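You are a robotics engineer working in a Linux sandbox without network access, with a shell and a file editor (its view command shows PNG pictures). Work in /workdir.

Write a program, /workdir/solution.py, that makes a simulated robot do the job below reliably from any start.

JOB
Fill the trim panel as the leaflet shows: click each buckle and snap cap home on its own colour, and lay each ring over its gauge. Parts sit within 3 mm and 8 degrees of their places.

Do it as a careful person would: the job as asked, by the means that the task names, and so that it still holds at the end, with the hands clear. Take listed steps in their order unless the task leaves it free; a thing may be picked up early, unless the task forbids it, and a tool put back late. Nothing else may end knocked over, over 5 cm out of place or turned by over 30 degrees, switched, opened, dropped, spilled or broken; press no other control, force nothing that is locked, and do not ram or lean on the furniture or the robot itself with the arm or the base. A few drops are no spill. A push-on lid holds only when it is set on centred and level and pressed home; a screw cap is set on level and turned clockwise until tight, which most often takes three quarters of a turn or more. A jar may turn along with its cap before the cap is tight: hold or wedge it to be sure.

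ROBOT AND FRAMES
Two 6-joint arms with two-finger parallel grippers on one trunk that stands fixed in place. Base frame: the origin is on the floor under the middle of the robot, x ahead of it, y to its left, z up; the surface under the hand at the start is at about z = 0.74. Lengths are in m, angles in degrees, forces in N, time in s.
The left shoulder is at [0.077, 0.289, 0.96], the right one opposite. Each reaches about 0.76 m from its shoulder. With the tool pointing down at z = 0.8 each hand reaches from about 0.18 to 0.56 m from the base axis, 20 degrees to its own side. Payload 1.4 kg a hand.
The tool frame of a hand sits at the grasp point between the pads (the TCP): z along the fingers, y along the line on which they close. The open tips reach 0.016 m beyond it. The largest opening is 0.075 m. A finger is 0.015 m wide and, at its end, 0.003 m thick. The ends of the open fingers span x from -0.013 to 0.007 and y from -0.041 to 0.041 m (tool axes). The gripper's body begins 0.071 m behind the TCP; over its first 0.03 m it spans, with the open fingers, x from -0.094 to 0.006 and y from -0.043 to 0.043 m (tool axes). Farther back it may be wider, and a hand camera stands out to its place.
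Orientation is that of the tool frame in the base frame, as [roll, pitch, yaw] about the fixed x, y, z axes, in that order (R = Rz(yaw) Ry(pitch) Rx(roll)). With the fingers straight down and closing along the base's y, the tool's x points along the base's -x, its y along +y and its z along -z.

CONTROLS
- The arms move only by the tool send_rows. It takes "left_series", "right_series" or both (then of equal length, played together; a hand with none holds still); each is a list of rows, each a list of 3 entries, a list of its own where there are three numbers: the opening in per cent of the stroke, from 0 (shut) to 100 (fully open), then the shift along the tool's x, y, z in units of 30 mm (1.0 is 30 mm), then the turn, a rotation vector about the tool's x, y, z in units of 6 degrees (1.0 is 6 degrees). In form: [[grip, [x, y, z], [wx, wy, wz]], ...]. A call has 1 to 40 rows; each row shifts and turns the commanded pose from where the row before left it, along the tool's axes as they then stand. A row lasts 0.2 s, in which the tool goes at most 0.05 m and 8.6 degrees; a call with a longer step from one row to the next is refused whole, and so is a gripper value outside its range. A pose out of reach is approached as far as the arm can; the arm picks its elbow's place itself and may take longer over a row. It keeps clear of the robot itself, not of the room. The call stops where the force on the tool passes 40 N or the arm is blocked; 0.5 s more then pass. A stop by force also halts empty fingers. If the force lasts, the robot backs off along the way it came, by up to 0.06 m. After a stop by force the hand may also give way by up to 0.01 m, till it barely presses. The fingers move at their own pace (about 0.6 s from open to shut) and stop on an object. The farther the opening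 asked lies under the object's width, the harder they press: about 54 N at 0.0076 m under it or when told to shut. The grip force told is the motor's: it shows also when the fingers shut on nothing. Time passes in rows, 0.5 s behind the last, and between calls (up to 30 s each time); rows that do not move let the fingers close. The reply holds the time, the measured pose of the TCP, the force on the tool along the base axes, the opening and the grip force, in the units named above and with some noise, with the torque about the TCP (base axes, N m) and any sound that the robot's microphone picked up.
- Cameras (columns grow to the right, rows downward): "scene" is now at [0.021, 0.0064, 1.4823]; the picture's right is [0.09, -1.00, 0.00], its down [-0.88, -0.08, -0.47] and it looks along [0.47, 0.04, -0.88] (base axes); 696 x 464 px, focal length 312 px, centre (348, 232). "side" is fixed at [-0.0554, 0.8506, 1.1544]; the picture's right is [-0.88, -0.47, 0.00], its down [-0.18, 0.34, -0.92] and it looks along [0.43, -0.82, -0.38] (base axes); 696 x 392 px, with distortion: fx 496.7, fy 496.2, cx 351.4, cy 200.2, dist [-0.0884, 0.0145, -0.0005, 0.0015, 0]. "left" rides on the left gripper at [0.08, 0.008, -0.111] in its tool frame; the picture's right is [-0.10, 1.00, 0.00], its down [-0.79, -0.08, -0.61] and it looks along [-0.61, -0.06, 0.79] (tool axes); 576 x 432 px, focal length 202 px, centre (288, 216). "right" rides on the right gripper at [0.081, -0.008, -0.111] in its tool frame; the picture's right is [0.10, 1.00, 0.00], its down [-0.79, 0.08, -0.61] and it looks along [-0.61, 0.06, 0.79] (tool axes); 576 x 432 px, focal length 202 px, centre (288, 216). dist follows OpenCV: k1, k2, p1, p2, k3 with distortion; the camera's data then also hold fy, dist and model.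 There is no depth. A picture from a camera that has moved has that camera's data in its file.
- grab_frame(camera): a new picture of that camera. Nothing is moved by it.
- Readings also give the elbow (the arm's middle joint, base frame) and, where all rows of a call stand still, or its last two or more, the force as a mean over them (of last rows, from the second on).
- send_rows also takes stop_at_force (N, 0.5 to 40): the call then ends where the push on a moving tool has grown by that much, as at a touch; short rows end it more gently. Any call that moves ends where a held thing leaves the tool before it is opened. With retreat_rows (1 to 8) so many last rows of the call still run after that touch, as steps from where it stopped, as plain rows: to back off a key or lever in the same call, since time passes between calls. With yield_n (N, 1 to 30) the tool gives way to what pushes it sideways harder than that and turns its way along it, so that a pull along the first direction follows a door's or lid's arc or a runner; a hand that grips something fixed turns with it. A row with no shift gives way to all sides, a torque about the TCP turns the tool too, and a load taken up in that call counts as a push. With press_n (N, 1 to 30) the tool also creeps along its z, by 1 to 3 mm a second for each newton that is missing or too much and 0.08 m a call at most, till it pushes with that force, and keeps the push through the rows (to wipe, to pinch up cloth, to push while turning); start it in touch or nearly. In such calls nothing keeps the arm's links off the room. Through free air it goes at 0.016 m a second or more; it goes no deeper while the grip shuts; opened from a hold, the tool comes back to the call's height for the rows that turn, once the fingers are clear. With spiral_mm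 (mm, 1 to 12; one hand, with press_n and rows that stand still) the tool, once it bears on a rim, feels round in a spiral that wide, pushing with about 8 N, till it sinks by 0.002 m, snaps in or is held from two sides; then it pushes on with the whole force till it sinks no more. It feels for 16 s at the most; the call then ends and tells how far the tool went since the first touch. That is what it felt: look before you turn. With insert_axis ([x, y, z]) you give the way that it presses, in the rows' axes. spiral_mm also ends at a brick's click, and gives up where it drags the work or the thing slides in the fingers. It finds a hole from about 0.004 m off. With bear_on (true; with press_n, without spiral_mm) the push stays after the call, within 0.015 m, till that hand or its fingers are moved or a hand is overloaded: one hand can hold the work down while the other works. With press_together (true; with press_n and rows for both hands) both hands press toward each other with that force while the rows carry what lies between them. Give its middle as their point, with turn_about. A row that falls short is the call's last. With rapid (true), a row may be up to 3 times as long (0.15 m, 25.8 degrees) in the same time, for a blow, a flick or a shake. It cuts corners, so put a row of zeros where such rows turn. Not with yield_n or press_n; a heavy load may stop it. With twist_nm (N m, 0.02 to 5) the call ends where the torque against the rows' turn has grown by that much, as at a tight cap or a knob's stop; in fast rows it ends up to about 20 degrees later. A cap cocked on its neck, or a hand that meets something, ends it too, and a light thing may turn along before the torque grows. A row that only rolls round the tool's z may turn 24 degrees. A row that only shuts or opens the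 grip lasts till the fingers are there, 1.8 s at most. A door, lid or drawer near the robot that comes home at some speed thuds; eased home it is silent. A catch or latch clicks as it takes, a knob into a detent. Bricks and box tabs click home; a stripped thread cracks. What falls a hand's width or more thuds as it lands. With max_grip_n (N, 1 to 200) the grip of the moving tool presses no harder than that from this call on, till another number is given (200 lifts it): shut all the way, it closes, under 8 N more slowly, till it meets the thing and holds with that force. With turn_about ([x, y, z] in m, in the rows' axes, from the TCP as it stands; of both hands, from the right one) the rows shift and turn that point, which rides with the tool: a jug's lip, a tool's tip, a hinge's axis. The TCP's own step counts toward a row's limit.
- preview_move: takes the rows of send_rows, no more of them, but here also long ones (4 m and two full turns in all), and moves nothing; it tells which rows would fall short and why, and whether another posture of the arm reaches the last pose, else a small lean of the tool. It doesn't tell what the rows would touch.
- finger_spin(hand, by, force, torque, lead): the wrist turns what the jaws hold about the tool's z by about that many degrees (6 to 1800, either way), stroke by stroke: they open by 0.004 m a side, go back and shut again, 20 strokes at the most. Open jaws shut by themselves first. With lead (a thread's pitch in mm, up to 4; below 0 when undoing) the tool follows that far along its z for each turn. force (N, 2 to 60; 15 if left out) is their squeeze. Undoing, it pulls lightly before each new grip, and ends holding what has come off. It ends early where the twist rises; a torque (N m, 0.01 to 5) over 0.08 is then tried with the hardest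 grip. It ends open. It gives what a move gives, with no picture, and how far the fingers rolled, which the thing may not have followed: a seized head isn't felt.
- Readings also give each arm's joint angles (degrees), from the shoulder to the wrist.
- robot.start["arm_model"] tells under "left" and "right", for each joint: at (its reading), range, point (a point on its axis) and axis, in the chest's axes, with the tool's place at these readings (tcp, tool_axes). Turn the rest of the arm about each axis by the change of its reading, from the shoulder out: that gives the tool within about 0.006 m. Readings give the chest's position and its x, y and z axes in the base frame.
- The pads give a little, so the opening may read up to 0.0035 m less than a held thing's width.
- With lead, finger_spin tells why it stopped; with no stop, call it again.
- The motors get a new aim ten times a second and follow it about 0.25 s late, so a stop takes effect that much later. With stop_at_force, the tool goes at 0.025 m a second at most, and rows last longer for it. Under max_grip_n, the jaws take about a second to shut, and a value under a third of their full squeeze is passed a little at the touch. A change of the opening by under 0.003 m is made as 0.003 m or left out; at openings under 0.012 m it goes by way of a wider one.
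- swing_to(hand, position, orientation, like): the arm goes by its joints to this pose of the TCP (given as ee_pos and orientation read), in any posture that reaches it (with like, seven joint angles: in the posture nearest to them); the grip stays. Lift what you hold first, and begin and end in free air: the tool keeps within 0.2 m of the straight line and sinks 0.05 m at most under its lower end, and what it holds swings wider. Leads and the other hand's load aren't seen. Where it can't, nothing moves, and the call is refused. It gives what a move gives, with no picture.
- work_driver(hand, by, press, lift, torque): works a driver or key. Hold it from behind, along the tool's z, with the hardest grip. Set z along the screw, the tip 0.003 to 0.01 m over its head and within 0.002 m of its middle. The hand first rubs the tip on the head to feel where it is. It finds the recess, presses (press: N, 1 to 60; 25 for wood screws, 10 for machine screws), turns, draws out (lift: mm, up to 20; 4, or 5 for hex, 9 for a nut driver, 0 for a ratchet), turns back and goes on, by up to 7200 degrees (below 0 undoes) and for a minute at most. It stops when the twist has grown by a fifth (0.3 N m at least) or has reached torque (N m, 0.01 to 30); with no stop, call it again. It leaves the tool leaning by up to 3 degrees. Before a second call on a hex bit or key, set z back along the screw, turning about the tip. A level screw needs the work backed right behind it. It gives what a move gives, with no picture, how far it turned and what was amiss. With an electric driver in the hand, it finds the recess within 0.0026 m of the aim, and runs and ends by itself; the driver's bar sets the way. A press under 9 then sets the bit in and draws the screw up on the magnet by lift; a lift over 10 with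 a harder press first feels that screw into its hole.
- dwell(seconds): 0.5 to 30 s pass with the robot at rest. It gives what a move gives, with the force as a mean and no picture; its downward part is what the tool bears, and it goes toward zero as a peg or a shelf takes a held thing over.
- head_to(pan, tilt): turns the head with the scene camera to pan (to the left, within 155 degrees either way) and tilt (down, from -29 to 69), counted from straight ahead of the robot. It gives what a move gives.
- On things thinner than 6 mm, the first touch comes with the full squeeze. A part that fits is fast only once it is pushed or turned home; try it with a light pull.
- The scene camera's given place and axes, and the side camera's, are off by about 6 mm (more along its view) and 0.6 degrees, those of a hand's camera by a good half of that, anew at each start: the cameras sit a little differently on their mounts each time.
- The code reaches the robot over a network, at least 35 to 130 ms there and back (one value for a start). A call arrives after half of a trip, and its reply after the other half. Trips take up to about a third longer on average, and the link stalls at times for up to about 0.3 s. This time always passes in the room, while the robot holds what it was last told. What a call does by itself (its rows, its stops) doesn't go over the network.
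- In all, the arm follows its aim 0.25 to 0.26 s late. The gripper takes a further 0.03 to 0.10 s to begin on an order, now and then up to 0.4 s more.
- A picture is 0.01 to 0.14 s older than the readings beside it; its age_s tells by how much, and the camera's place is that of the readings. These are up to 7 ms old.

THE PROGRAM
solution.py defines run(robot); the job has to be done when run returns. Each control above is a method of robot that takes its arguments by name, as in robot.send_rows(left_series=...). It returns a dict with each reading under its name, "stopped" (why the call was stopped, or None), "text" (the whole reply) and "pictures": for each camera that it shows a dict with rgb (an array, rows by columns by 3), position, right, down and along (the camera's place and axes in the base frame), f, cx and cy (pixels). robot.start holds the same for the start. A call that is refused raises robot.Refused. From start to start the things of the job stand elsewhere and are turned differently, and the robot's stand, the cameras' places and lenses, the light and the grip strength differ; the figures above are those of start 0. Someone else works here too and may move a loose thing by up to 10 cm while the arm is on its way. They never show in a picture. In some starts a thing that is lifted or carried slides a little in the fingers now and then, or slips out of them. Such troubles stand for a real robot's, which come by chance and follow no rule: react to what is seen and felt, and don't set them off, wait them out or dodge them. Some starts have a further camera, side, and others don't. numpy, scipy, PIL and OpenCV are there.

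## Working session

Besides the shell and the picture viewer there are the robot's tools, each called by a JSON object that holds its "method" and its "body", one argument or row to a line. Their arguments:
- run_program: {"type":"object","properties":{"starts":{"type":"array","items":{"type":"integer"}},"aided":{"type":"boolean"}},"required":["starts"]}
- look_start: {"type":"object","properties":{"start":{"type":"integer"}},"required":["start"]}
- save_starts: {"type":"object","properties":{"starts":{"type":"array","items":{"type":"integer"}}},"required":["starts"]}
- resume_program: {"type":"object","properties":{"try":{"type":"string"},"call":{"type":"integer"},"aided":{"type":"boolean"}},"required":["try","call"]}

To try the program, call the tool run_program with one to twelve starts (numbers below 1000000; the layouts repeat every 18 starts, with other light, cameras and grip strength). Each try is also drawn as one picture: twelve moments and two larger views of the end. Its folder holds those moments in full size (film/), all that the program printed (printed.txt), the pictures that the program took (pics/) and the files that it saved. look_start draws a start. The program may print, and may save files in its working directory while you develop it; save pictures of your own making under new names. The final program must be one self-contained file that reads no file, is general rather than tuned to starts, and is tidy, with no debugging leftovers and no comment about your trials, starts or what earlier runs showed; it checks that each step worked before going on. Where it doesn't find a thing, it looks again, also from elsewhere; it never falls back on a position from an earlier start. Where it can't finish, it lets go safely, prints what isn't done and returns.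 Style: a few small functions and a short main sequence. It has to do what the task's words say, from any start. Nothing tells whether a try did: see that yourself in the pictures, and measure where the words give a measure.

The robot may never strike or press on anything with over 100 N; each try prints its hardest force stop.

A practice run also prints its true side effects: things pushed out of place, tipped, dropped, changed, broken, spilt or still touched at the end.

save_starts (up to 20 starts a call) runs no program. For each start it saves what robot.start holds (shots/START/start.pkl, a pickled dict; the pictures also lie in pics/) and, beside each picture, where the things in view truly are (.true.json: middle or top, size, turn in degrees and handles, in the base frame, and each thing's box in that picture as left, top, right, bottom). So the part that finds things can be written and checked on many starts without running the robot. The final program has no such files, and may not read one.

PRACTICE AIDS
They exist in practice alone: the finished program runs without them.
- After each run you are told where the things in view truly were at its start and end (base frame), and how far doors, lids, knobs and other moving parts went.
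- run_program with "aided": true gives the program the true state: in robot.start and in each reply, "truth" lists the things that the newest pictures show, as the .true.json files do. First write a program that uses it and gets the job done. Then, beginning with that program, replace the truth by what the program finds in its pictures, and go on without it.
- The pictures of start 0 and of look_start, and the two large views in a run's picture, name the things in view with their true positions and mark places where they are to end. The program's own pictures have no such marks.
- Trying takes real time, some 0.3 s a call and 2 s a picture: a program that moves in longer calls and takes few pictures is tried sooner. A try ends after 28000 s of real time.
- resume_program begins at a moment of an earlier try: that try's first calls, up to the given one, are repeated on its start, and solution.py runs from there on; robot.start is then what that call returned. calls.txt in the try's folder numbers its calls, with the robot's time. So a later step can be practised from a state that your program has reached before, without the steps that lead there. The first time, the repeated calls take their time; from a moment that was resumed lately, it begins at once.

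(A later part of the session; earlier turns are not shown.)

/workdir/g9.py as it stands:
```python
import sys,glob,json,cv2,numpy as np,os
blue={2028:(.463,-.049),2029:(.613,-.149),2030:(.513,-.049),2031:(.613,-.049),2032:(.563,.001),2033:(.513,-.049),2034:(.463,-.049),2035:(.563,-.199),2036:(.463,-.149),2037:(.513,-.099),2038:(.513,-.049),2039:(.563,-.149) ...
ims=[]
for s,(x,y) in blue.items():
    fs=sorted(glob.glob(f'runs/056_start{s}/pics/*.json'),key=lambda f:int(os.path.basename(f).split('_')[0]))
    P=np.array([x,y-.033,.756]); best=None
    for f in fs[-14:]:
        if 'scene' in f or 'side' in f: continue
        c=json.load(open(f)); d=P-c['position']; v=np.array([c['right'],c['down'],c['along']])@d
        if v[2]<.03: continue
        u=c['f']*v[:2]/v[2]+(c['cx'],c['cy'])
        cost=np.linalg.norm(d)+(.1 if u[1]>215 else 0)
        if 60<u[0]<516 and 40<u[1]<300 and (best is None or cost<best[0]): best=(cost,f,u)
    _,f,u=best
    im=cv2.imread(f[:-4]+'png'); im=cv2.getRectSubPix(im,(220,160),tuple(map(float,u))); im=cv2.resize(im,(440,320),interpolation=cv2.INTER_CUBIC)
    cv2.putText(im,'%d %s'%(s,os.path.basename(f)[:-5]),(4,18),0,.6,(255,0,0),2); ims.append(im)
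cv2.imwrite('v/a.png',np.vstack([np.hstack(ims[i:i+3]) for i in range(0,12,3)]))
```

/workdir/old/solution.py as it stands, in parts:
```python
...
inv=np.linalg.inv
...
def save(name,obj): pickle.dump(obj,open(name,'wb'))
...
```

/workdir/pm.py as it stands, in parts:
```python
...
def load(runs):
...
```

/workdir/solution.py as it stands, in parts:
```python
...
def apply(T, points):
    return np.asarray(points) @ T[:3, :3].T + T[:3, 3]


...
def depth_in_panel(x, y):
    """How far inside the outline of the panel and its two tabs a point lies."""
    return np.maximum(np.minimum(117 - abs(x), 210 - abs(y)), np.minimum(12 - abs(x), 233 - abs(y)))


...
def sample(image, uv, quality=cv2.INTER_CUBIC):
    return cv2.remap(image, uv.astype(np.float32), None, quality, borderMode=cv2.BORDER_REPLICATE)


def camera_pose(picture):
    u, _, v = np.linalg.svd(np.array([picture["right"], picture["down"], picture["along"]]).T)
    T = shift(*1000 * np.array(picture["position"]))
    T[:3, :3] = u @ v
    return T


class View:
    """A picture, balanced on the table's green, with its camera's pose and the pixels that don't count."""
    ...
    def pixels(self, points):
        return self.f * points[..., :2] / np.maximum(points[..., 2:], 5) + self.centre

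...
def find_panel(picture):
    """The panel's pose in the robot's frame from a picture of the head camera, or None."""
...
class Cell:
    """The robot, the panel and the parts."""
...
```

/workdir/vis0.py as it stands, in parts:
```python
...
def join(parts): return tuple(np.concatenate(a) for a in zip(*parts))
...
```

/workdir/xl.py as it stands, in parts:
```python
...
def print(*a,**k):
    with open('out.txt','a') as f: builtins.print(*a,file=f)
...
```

View /workdir/v/a.png

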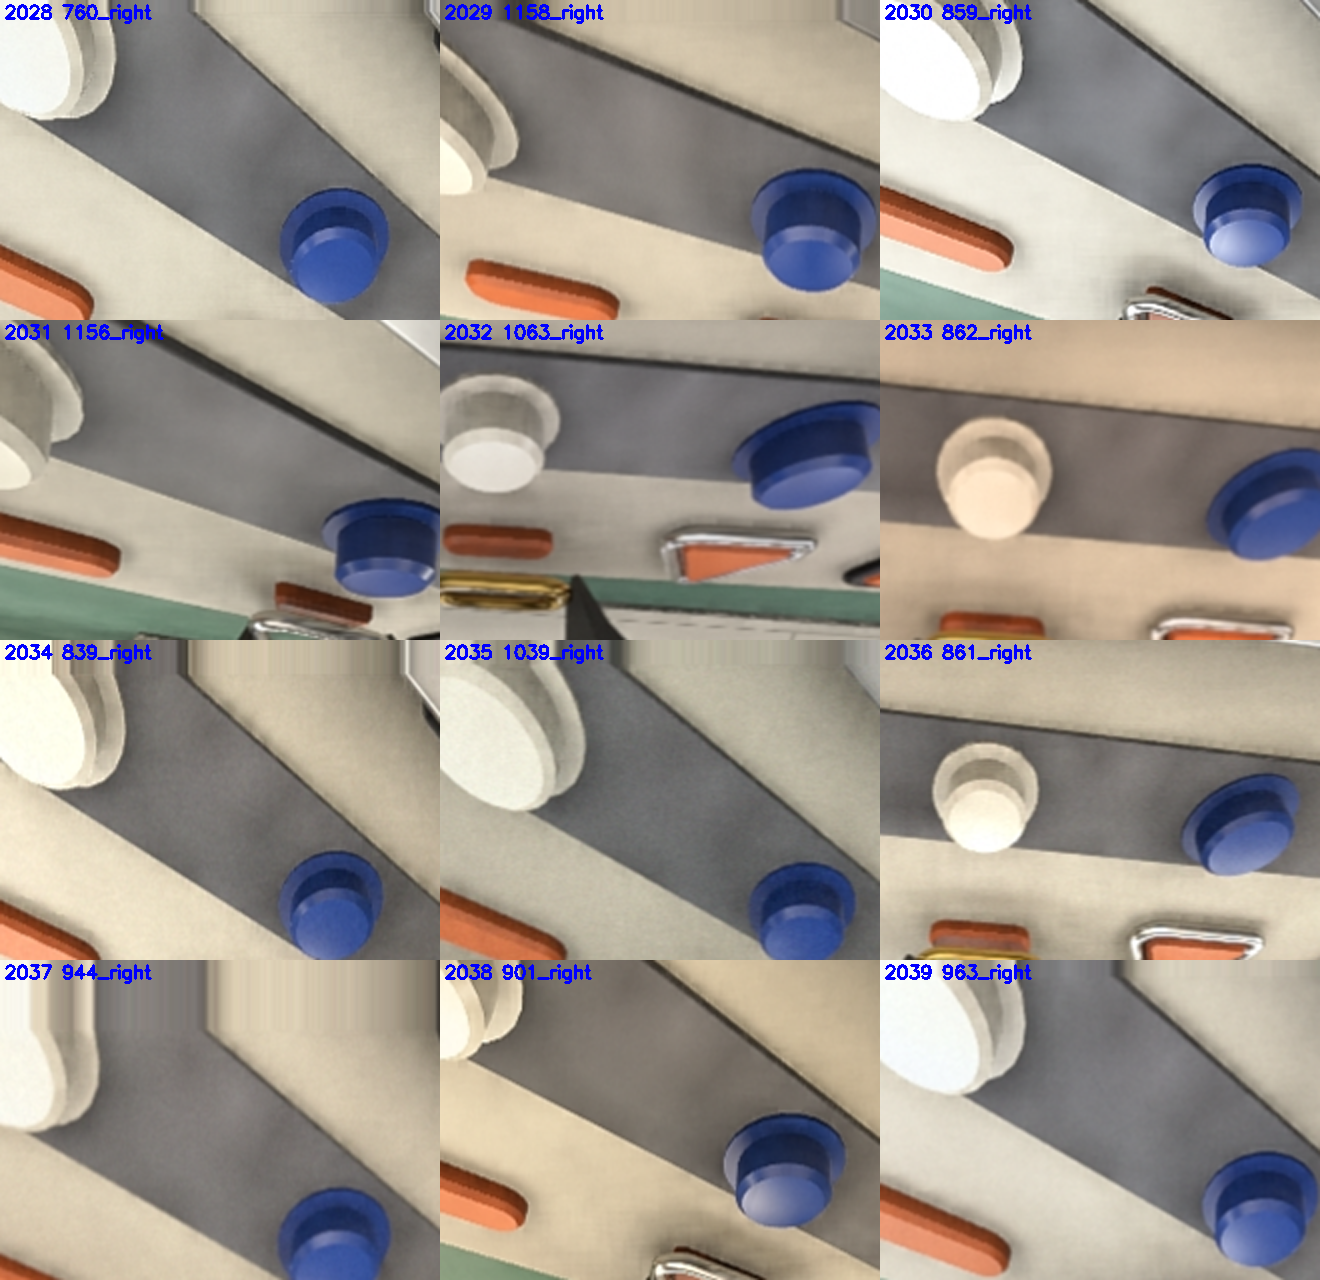

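```bash
cd /workdir && sed -i 's/P=np.array(\[x,y-.033,.756\])/P=np.array([x,y-.066,.756])/; s/60<u\[0\]<516 and 40<u\[1\]<300/130<u[0]<446 and 60<u[1]<300/; s/(220,160)/(165,120)/; s/(440,320)/(330,240)/; s/ims\[i:i+3\]) for i in range(0,12,3)/ims[i:i+4]) for i in range(0,12,4)/' g9.py && python3 g9.py
cat > g10.py <<'E'
import sys,glob,json,cv2,numpy as np,os
from multiprocessing import Pool
import solution as S
def one(s):
    run=f'runs/056_start{s}'
    fs=sorted(glob.glob(run+'/pics/*scene.png'),key=lambda f:int(os.path.basename(f).split('_')[0]))[2:]
    c=S.Cell.__new__(S.Cell); c.parts=[*map(S.Tongue,S.SOCKETS),*map(S.Cap,S.STUDS),*map(S.Ring,S.GAUGES)]
    out=[];prev=None;tops=[]
    for f in fs:
        p=json.load(open(f[:-3]+'json')); p['rgb']=cv2.imread(f)[...,::-1].copy()
        P=S.find_panel(p)
        if P is None: out.append('nopanel'); continue
        v=S.View(p,np.linalg.inv(P)@S.camera_pose(p))
        X,Y=np.meshgrid(np.arange(280,-228,-2.),np.arange(640,-640,-2.),indexing='ij')
        uv=v.pixels(S.apply(np.linalg.inv(v.pose),np.stack([X,Y,0*X-2],-1)))
        top=S.sample(v.image,uv); tops.append((os.path.basename(f),top))
    np.save(f'v/tops{s}.npy',np.array([np.clip(t,0,255).astype(np.uint8) for _,t in tops]))
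    for (n0,a),(n1,b) in zip(tops,tops[1:]):
        d=np.abs(cv2.GaussianBlur(a,(0,0),1.5)-cv2.GaussianBlur(b,(0,0),1.5)).max(2)
        m=((d>20)&(S.depth_in_panel(X,Y)<-3)&(X>-222)&(X<215)).astype(np.uint8)
        m=cv2.dilate(cv2.morphologyEx(m,cv2.MORPH_OPEN,np.ones((2,2))),np.ones((9,9)))
        n,l,st,ce=cv2.connectedComponentsWithStats(m)
        out.append(n0.split('_')[0]+':'+''.join('(%d,%d)'%(280-2*y,640-2*x) for (x,y),t in zip(ce[1:],st[1:]) if t[4]>110))
    return f'{s} '+' '.join(out)
with Pool(4) as p:
    for r in p.map(one,range(2028,2040)): print(r[:900])
E
python3 g10.py
```

```text
2028 033:(-63,337)(-183,594) 080:(-140,82)(-173,273)(-193,584) 149:(22,270)(-191,599) 186:(128,294)(-60,411)(-163,621)(-204,604) 217:(-60,411)(-189,608) 263:(-143,401) 305:(-56,280)(-190,603) 345:(-133,80)(-193,602) 382:(50,452) 417:(-41,-442)(-176,621)(-211,614) 466:(-174,210)(-186,608) 512:(-46,235)(-196,606) 552:(-184,599)(-176,151) 595:(-30,-354)(-168,-40)(-173,588) 624:(-181,595)(-168,-40) 663:(-117,-262)(-207,576) 703:(54,-267)(-204,589) 740:(-118,-349)
2029 033:(-57,392) 081:(-153,292) 129:(123,237)(-170,260) 160:(-170,260) 207:(21,404) 272:(-172,397)(-177,37) 302:(-177,37) 340:(10,280)(-180,22) 366:(-180,22) 403:(-143,-295)(-165,-24) 432:(-165,-23) 492:(-202,-54) 543:(174,-161)(160,-75) 572:(211,159)(179,-204)(174,-160)(69,-402)(58,-332)(35,-420)(0,-415)(-48,-414) 597:(159,-207) 624:(137,-210)(97,-410)(60,-322)(20,-411)(-42,-436)(-47,-318)(-162,-44) 650:(138,-341)(101,-414)(96,-324)(58,-328)(16,-412)(-35,-332)(-49,-416)(-163,-44) 712:(-52,-240) 762:(-164,-109) 814:(-171,108) 861:(51,-414)(-171,135) 893:(-171,135) 947:(-34,-326)(-177,-160) 973:(-177,-160) 1053:(137,-328) 1124:(-37,-409)
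2030 033:(-49,391)(-211,622) 085:(-147,288) 127:(113,267) 169:(-64,335) 206:(-169,392) 268:(-68,258) 303:(-159,20) 340:(33,267) 386:(-172,-80) 430:(-169,89) 499:(183,26)(-164,-39) 527:(-164,-39)(-212,622) 573:(-136,-204) 616:(-32,-411)(-175,-45) 643:(-175,-45)(-212,623) 685:(-142,-356)(-172,-219) 712:(-172,-219) 761:(15,-303)(-163,-242) 787:(-163,-242) 836:(-115,-439)
2031 033:(-57,334) 083:(-130,285) 127:(69,286)(-168,257) 160:(-166,257) 218:(106,367) 250:(93,365)(112,-372)(45,-408)(-5,-477)(-89,-400)(-173,254) 279:(-85,-392)(-173,254) 317:(-136,405) 370:(-56,281)(-181,-41) 395:(-182,-41) 442:(-160,-183) 484:(-157,101) 538:(-180,-238) 602:(-149,164) 654:(153,208) 671:(145,213)(71,-410)(39,-430)(-1,-325)(-31,-470)(-54,-408)(-209,137) 700:(135,213)(-166,-142) 730:(41,-426)(8,-450)(-2,-326)(-51,-406)(-51,-373)(-166,-142)(-209,137) 800:(-202,140) 853:(52,-417)(-169,-142) 882:(-169,-142) 933:(-65,-388)(-168,-240) 964:(-168,-240) 1034:(80,-299)(-171,-62) 1061:(-170,-62) 1115:(-13,-464)
2032 033:(-40,362) 079:(-168,275) 126:(132,291)(-164,271) 158:(-165,271) 199:(58,355) 240:(-158,391) 280:(-24,291) 333:(-172,-113) 400:(-183,189) 453:(-141,-220) 506:(-175,-3) 572:(-157,89) 632:(-162,-67) 685:(34,-421)(-161,-242) 714:(-161,-242) 772:(-51,-330)(-166,-260) 799:(-166,-260) 853:(119,-337)(-161,-244) 879:(-161,-244) 931:(-51,-423)(-162,-303) 959:(-162,-303)
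2033 033:(-39,360)(-205,614) 083:(-137,294) 125:(44,285) 167:(147,300)(-62,351) 197:(-62,351)(-214,627) 233:(-145,355) 274:(-54,267)(-213,625) 310:(-183,125)(-213,625) 363:(-109,441) 400:(-194,-375) 471:(-154,173) 507:(-165,56)(-206,617) 552:(-164,-14)(-207,611) 593:(-9,-430)(-169,-204) 619:(-169,-204)(-205,613) 668:(-114,-366)(-168,-219) 696:(-168,-219) 748:(50,-323) 804:(-89,-451)
2034 033:(-42,395)(-187,598) 081:(-139,258) 130:(104,281)(-79,412)(-192,603) 162:(-79,412)(-192,603) 203:(21,264)(-160,-32)(-195,604) 268:(-135,347)(-211,611)(-213,577) 305:(-62,257)(-197,608) 354:(-171,23)(-200,611) 395:(-168,-183) 436:(-23,-446)(-177,632) 482:(-165,75)(-177,630)(-212,621) 534:(-188,600)(-166,-26) 589:(-184,-30) 630:(-23,-363)(-166,-142) 657:(-184,596)(-166,-142) 701:(-118,-290)(-171,-198)(-163,622)(-196,611)(-214,564) 726:(-171,-198) 766:(48,-266)(-168,622) 814:(-104,-379)
2035 033:(-56,378) 078:(-140,253) 116:(141,283)(-169,239) 146:(-168,239) 191:(137,367)(-185,-57) 221:(-185,-56)(-214,-628) 262:(-146,364)(-174,235) 289:(-174,235) 336:(-58,256)(-174,237) 364:(-174,236) 414:(-178,115) 469:(-80,510) 517:(-166,-448) 572:(-210,333) 612:(171,41)(152,92) 638:(201,-36)(202,-145)(203,-222)(193,81)(159,36)(101,-281)(11,-281)(-8,-364)(-43,-377)(-77,-362)(-214,-617) 668:(147,31)(-164,115) 694:(120,-349)(13,-286)(-37,-277)(-43,-377)(-63,-405)(-95,-378)(-164,114)(-214,-619) 745:(-160,-140) 810:(24,-370)(-167,96) 835:(-167,95)(-214,-627) 888:(-77,-295)(-214,-628) 959:(90,-268) 998:(-63,-379)
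2036 033:(-57,347) 079:(-161,267) 127:(115,260)(-90,372) 159:(-90,372) 201:(21,300) 244:(-159,293) 271:(-164,258) 317:(-68,283)(-165,-260) 347:(-172,-597)(-165,-260) 385:(-177,94) 432:(39,238) 470:(-172,-27)(-202,-592) 515:(-190,-600)(-172,183) 566:(-171,-142)(-181,-606)(-214,-560) 611:(-143,-352)(-180,-605) 657:(54,-392)(-182,-599) 695:(-49,-331) 746:(116,-288)(-175,-598) 782:(-22,-415)
2037 033:(-60,353)(-210,626) 082:(-125,286) 136:(68,268) 173:(53,337) 215:(-158,403) 262:(-46,268)(-177,95) 291:(-176,95) 340:(-139,-263)(-162,-25) 367:(-162,-24) 417:(-169,208) 482:(134,-218) 532:(-172,25)(-211,628) 582:(-186,-90) 639:(-173,-145) 694:(6,-413)(-167,-142) 721:(-167,-142)(-211,628) 781:(-73,-325)(-175,-178) 806:(-176,-178)(-214,632) 861:(96,-331) 909:(-72,-415)
2038 033:(-53,392)(-196,603) 047:(-61,423)(-201,610) 093:(-145,261) 147:(106,297)(-209,607) 190:(37,396)(-206,613) 232:(-143,377)(-204,608) 278:(17,282)(-201,612) 347:(-170,108)(-202,611) 397:(-52,252)(-212,601) 448:(-191,-217)(-213,602) 498:(-160,21)(-205,614) 538:(-175,209)(-205,613) 584:(-153,160)(-196,606) 643:(-5,-380)(-169,-182) 670:(-169,-182)(-193,614) 719:(-109,-311)(-170,-221)(-191,601)(-207,631) 747:(-170,-221)(-191,600) 786:(58,-276)(-160,-242)(-192,600) 815:(-160,-242)(-200,606) 881:(-87,-399)(-204,617)
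2039 033:(-64,351) 076:(-158,280) 121:(62,299) 134:(76,330) 205:(7,391) 271:(-145,412)(-184,-2) 300:(-184,-2) 344:(-48,274)(-179,-1) 370:(-180,0) 407:(-152,-127) 446:(-126,339) 494:(155,-217)(-162,-340) 526:(-162,-340) 563:(-181,158) 625:(-183,195) 671:(-155,73) 717:(34,-421)(-169,37) 746:(-155,39)(-187,34) 797:(-59,-346)(-177,-158) 823:(-177,-158) 882:(108,-327) 926:(-50,-432)
```

View /workdir/v/a.png

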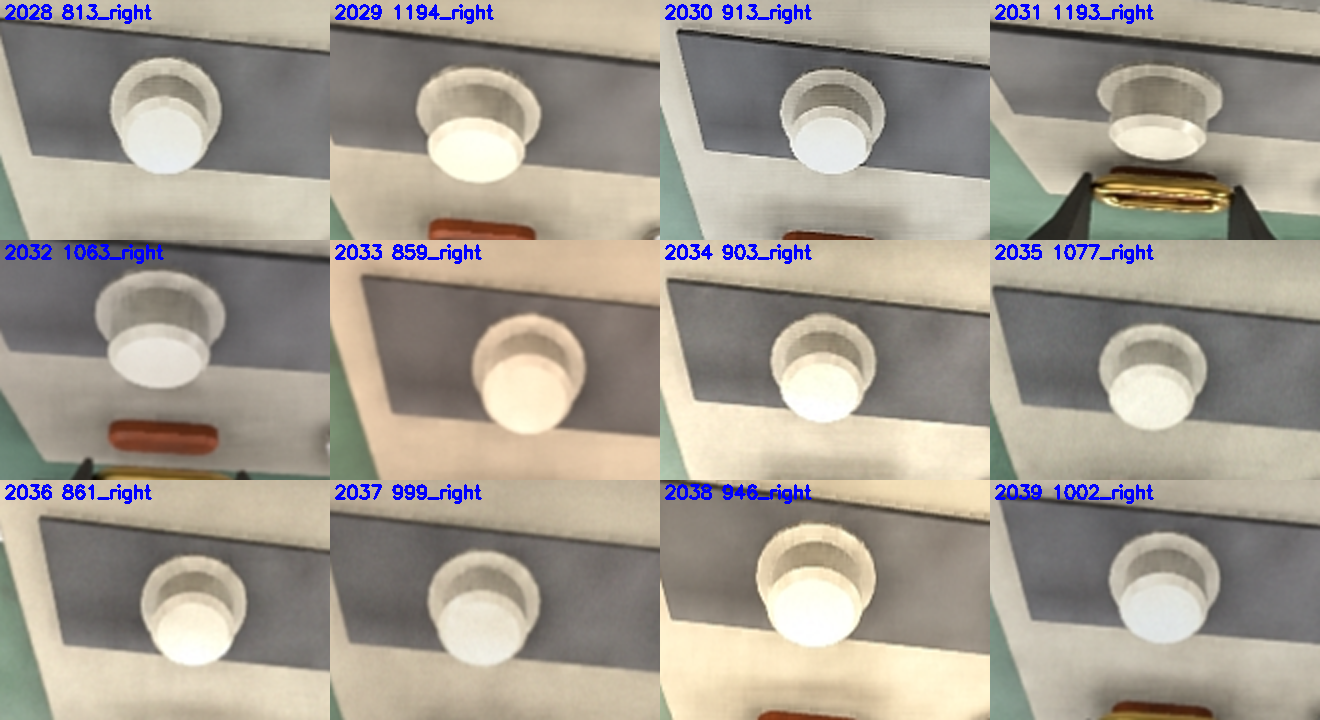

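```bash
cd /workdir && cat > g11.py <<'E'
import glob,cv2,numpy as np,os
rows=[]
for s,a,b in ((2036,244,271),(2038,33,47),(2039,121,134)):
    fs=[f for f in sorted(glob.glob(f'runs/056_start{s}/pics/*.png'),key=lambda f:int(os.path.basename(f).split('_')[0])) if a<=int(os.path.basename(f).split('_')[0])<=b]
    print(s,[os.path.basename(f) for f in fs])
    ims=[]
    for f in fs:
        im=cv2.imread(f)
        im=im[130:310,110:350] if 'scene' in f else im[:330,68:508]
        im=cv2.resize(im,(300,225),interpolation=cv2.INTER_CUBIC); cv2.putText(im,'%d %s'%(s,os.path.basename(f)[:-4]),(4,18),0,.55,(255,0,0),2); ims.append(im)
    ims+=[ims[0]*0]*(-len(ims)%5); rows+=[np.hstack(ims[i:i+5]) for i in range(0,len(ims),5)]
cv2.imwrite('v/a.png',np.vstack(rows))
E
python3 g11.py; cmp solution.py runs/056_start2039/solution.py && echo same_as_tested; grep -n "#" solution.py | grep -v -- "-----"
```

```text
2036 ['244_scene.png', '248_left.png', '251_left.png', '254_left.png', '271_scene.png']
2038 ['033_scene.png', '038_left.png', '042_left.png', '047_scene.png']
2039 ['121_scene.png', '126_left.png', '129_left.png', '134_scene.png']
same_as_tested
```

View /workdir/v/a.png

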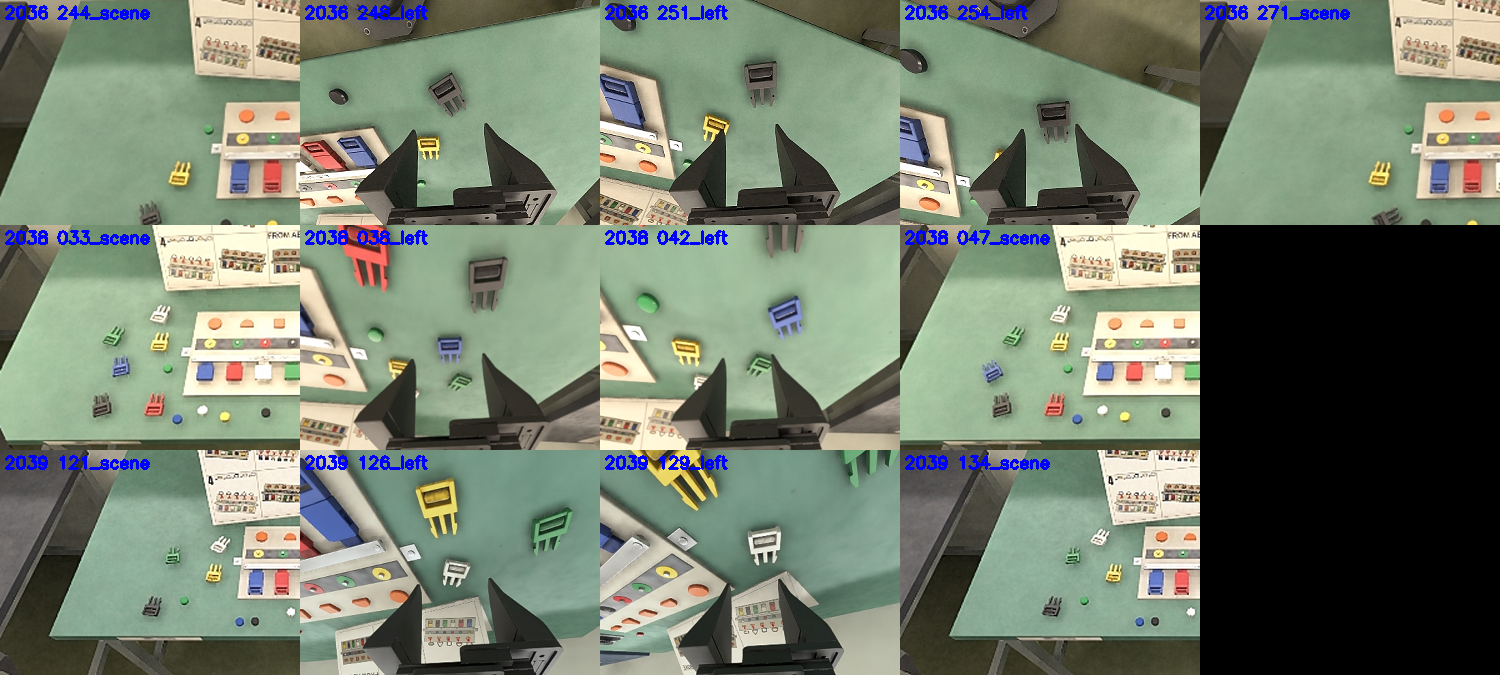

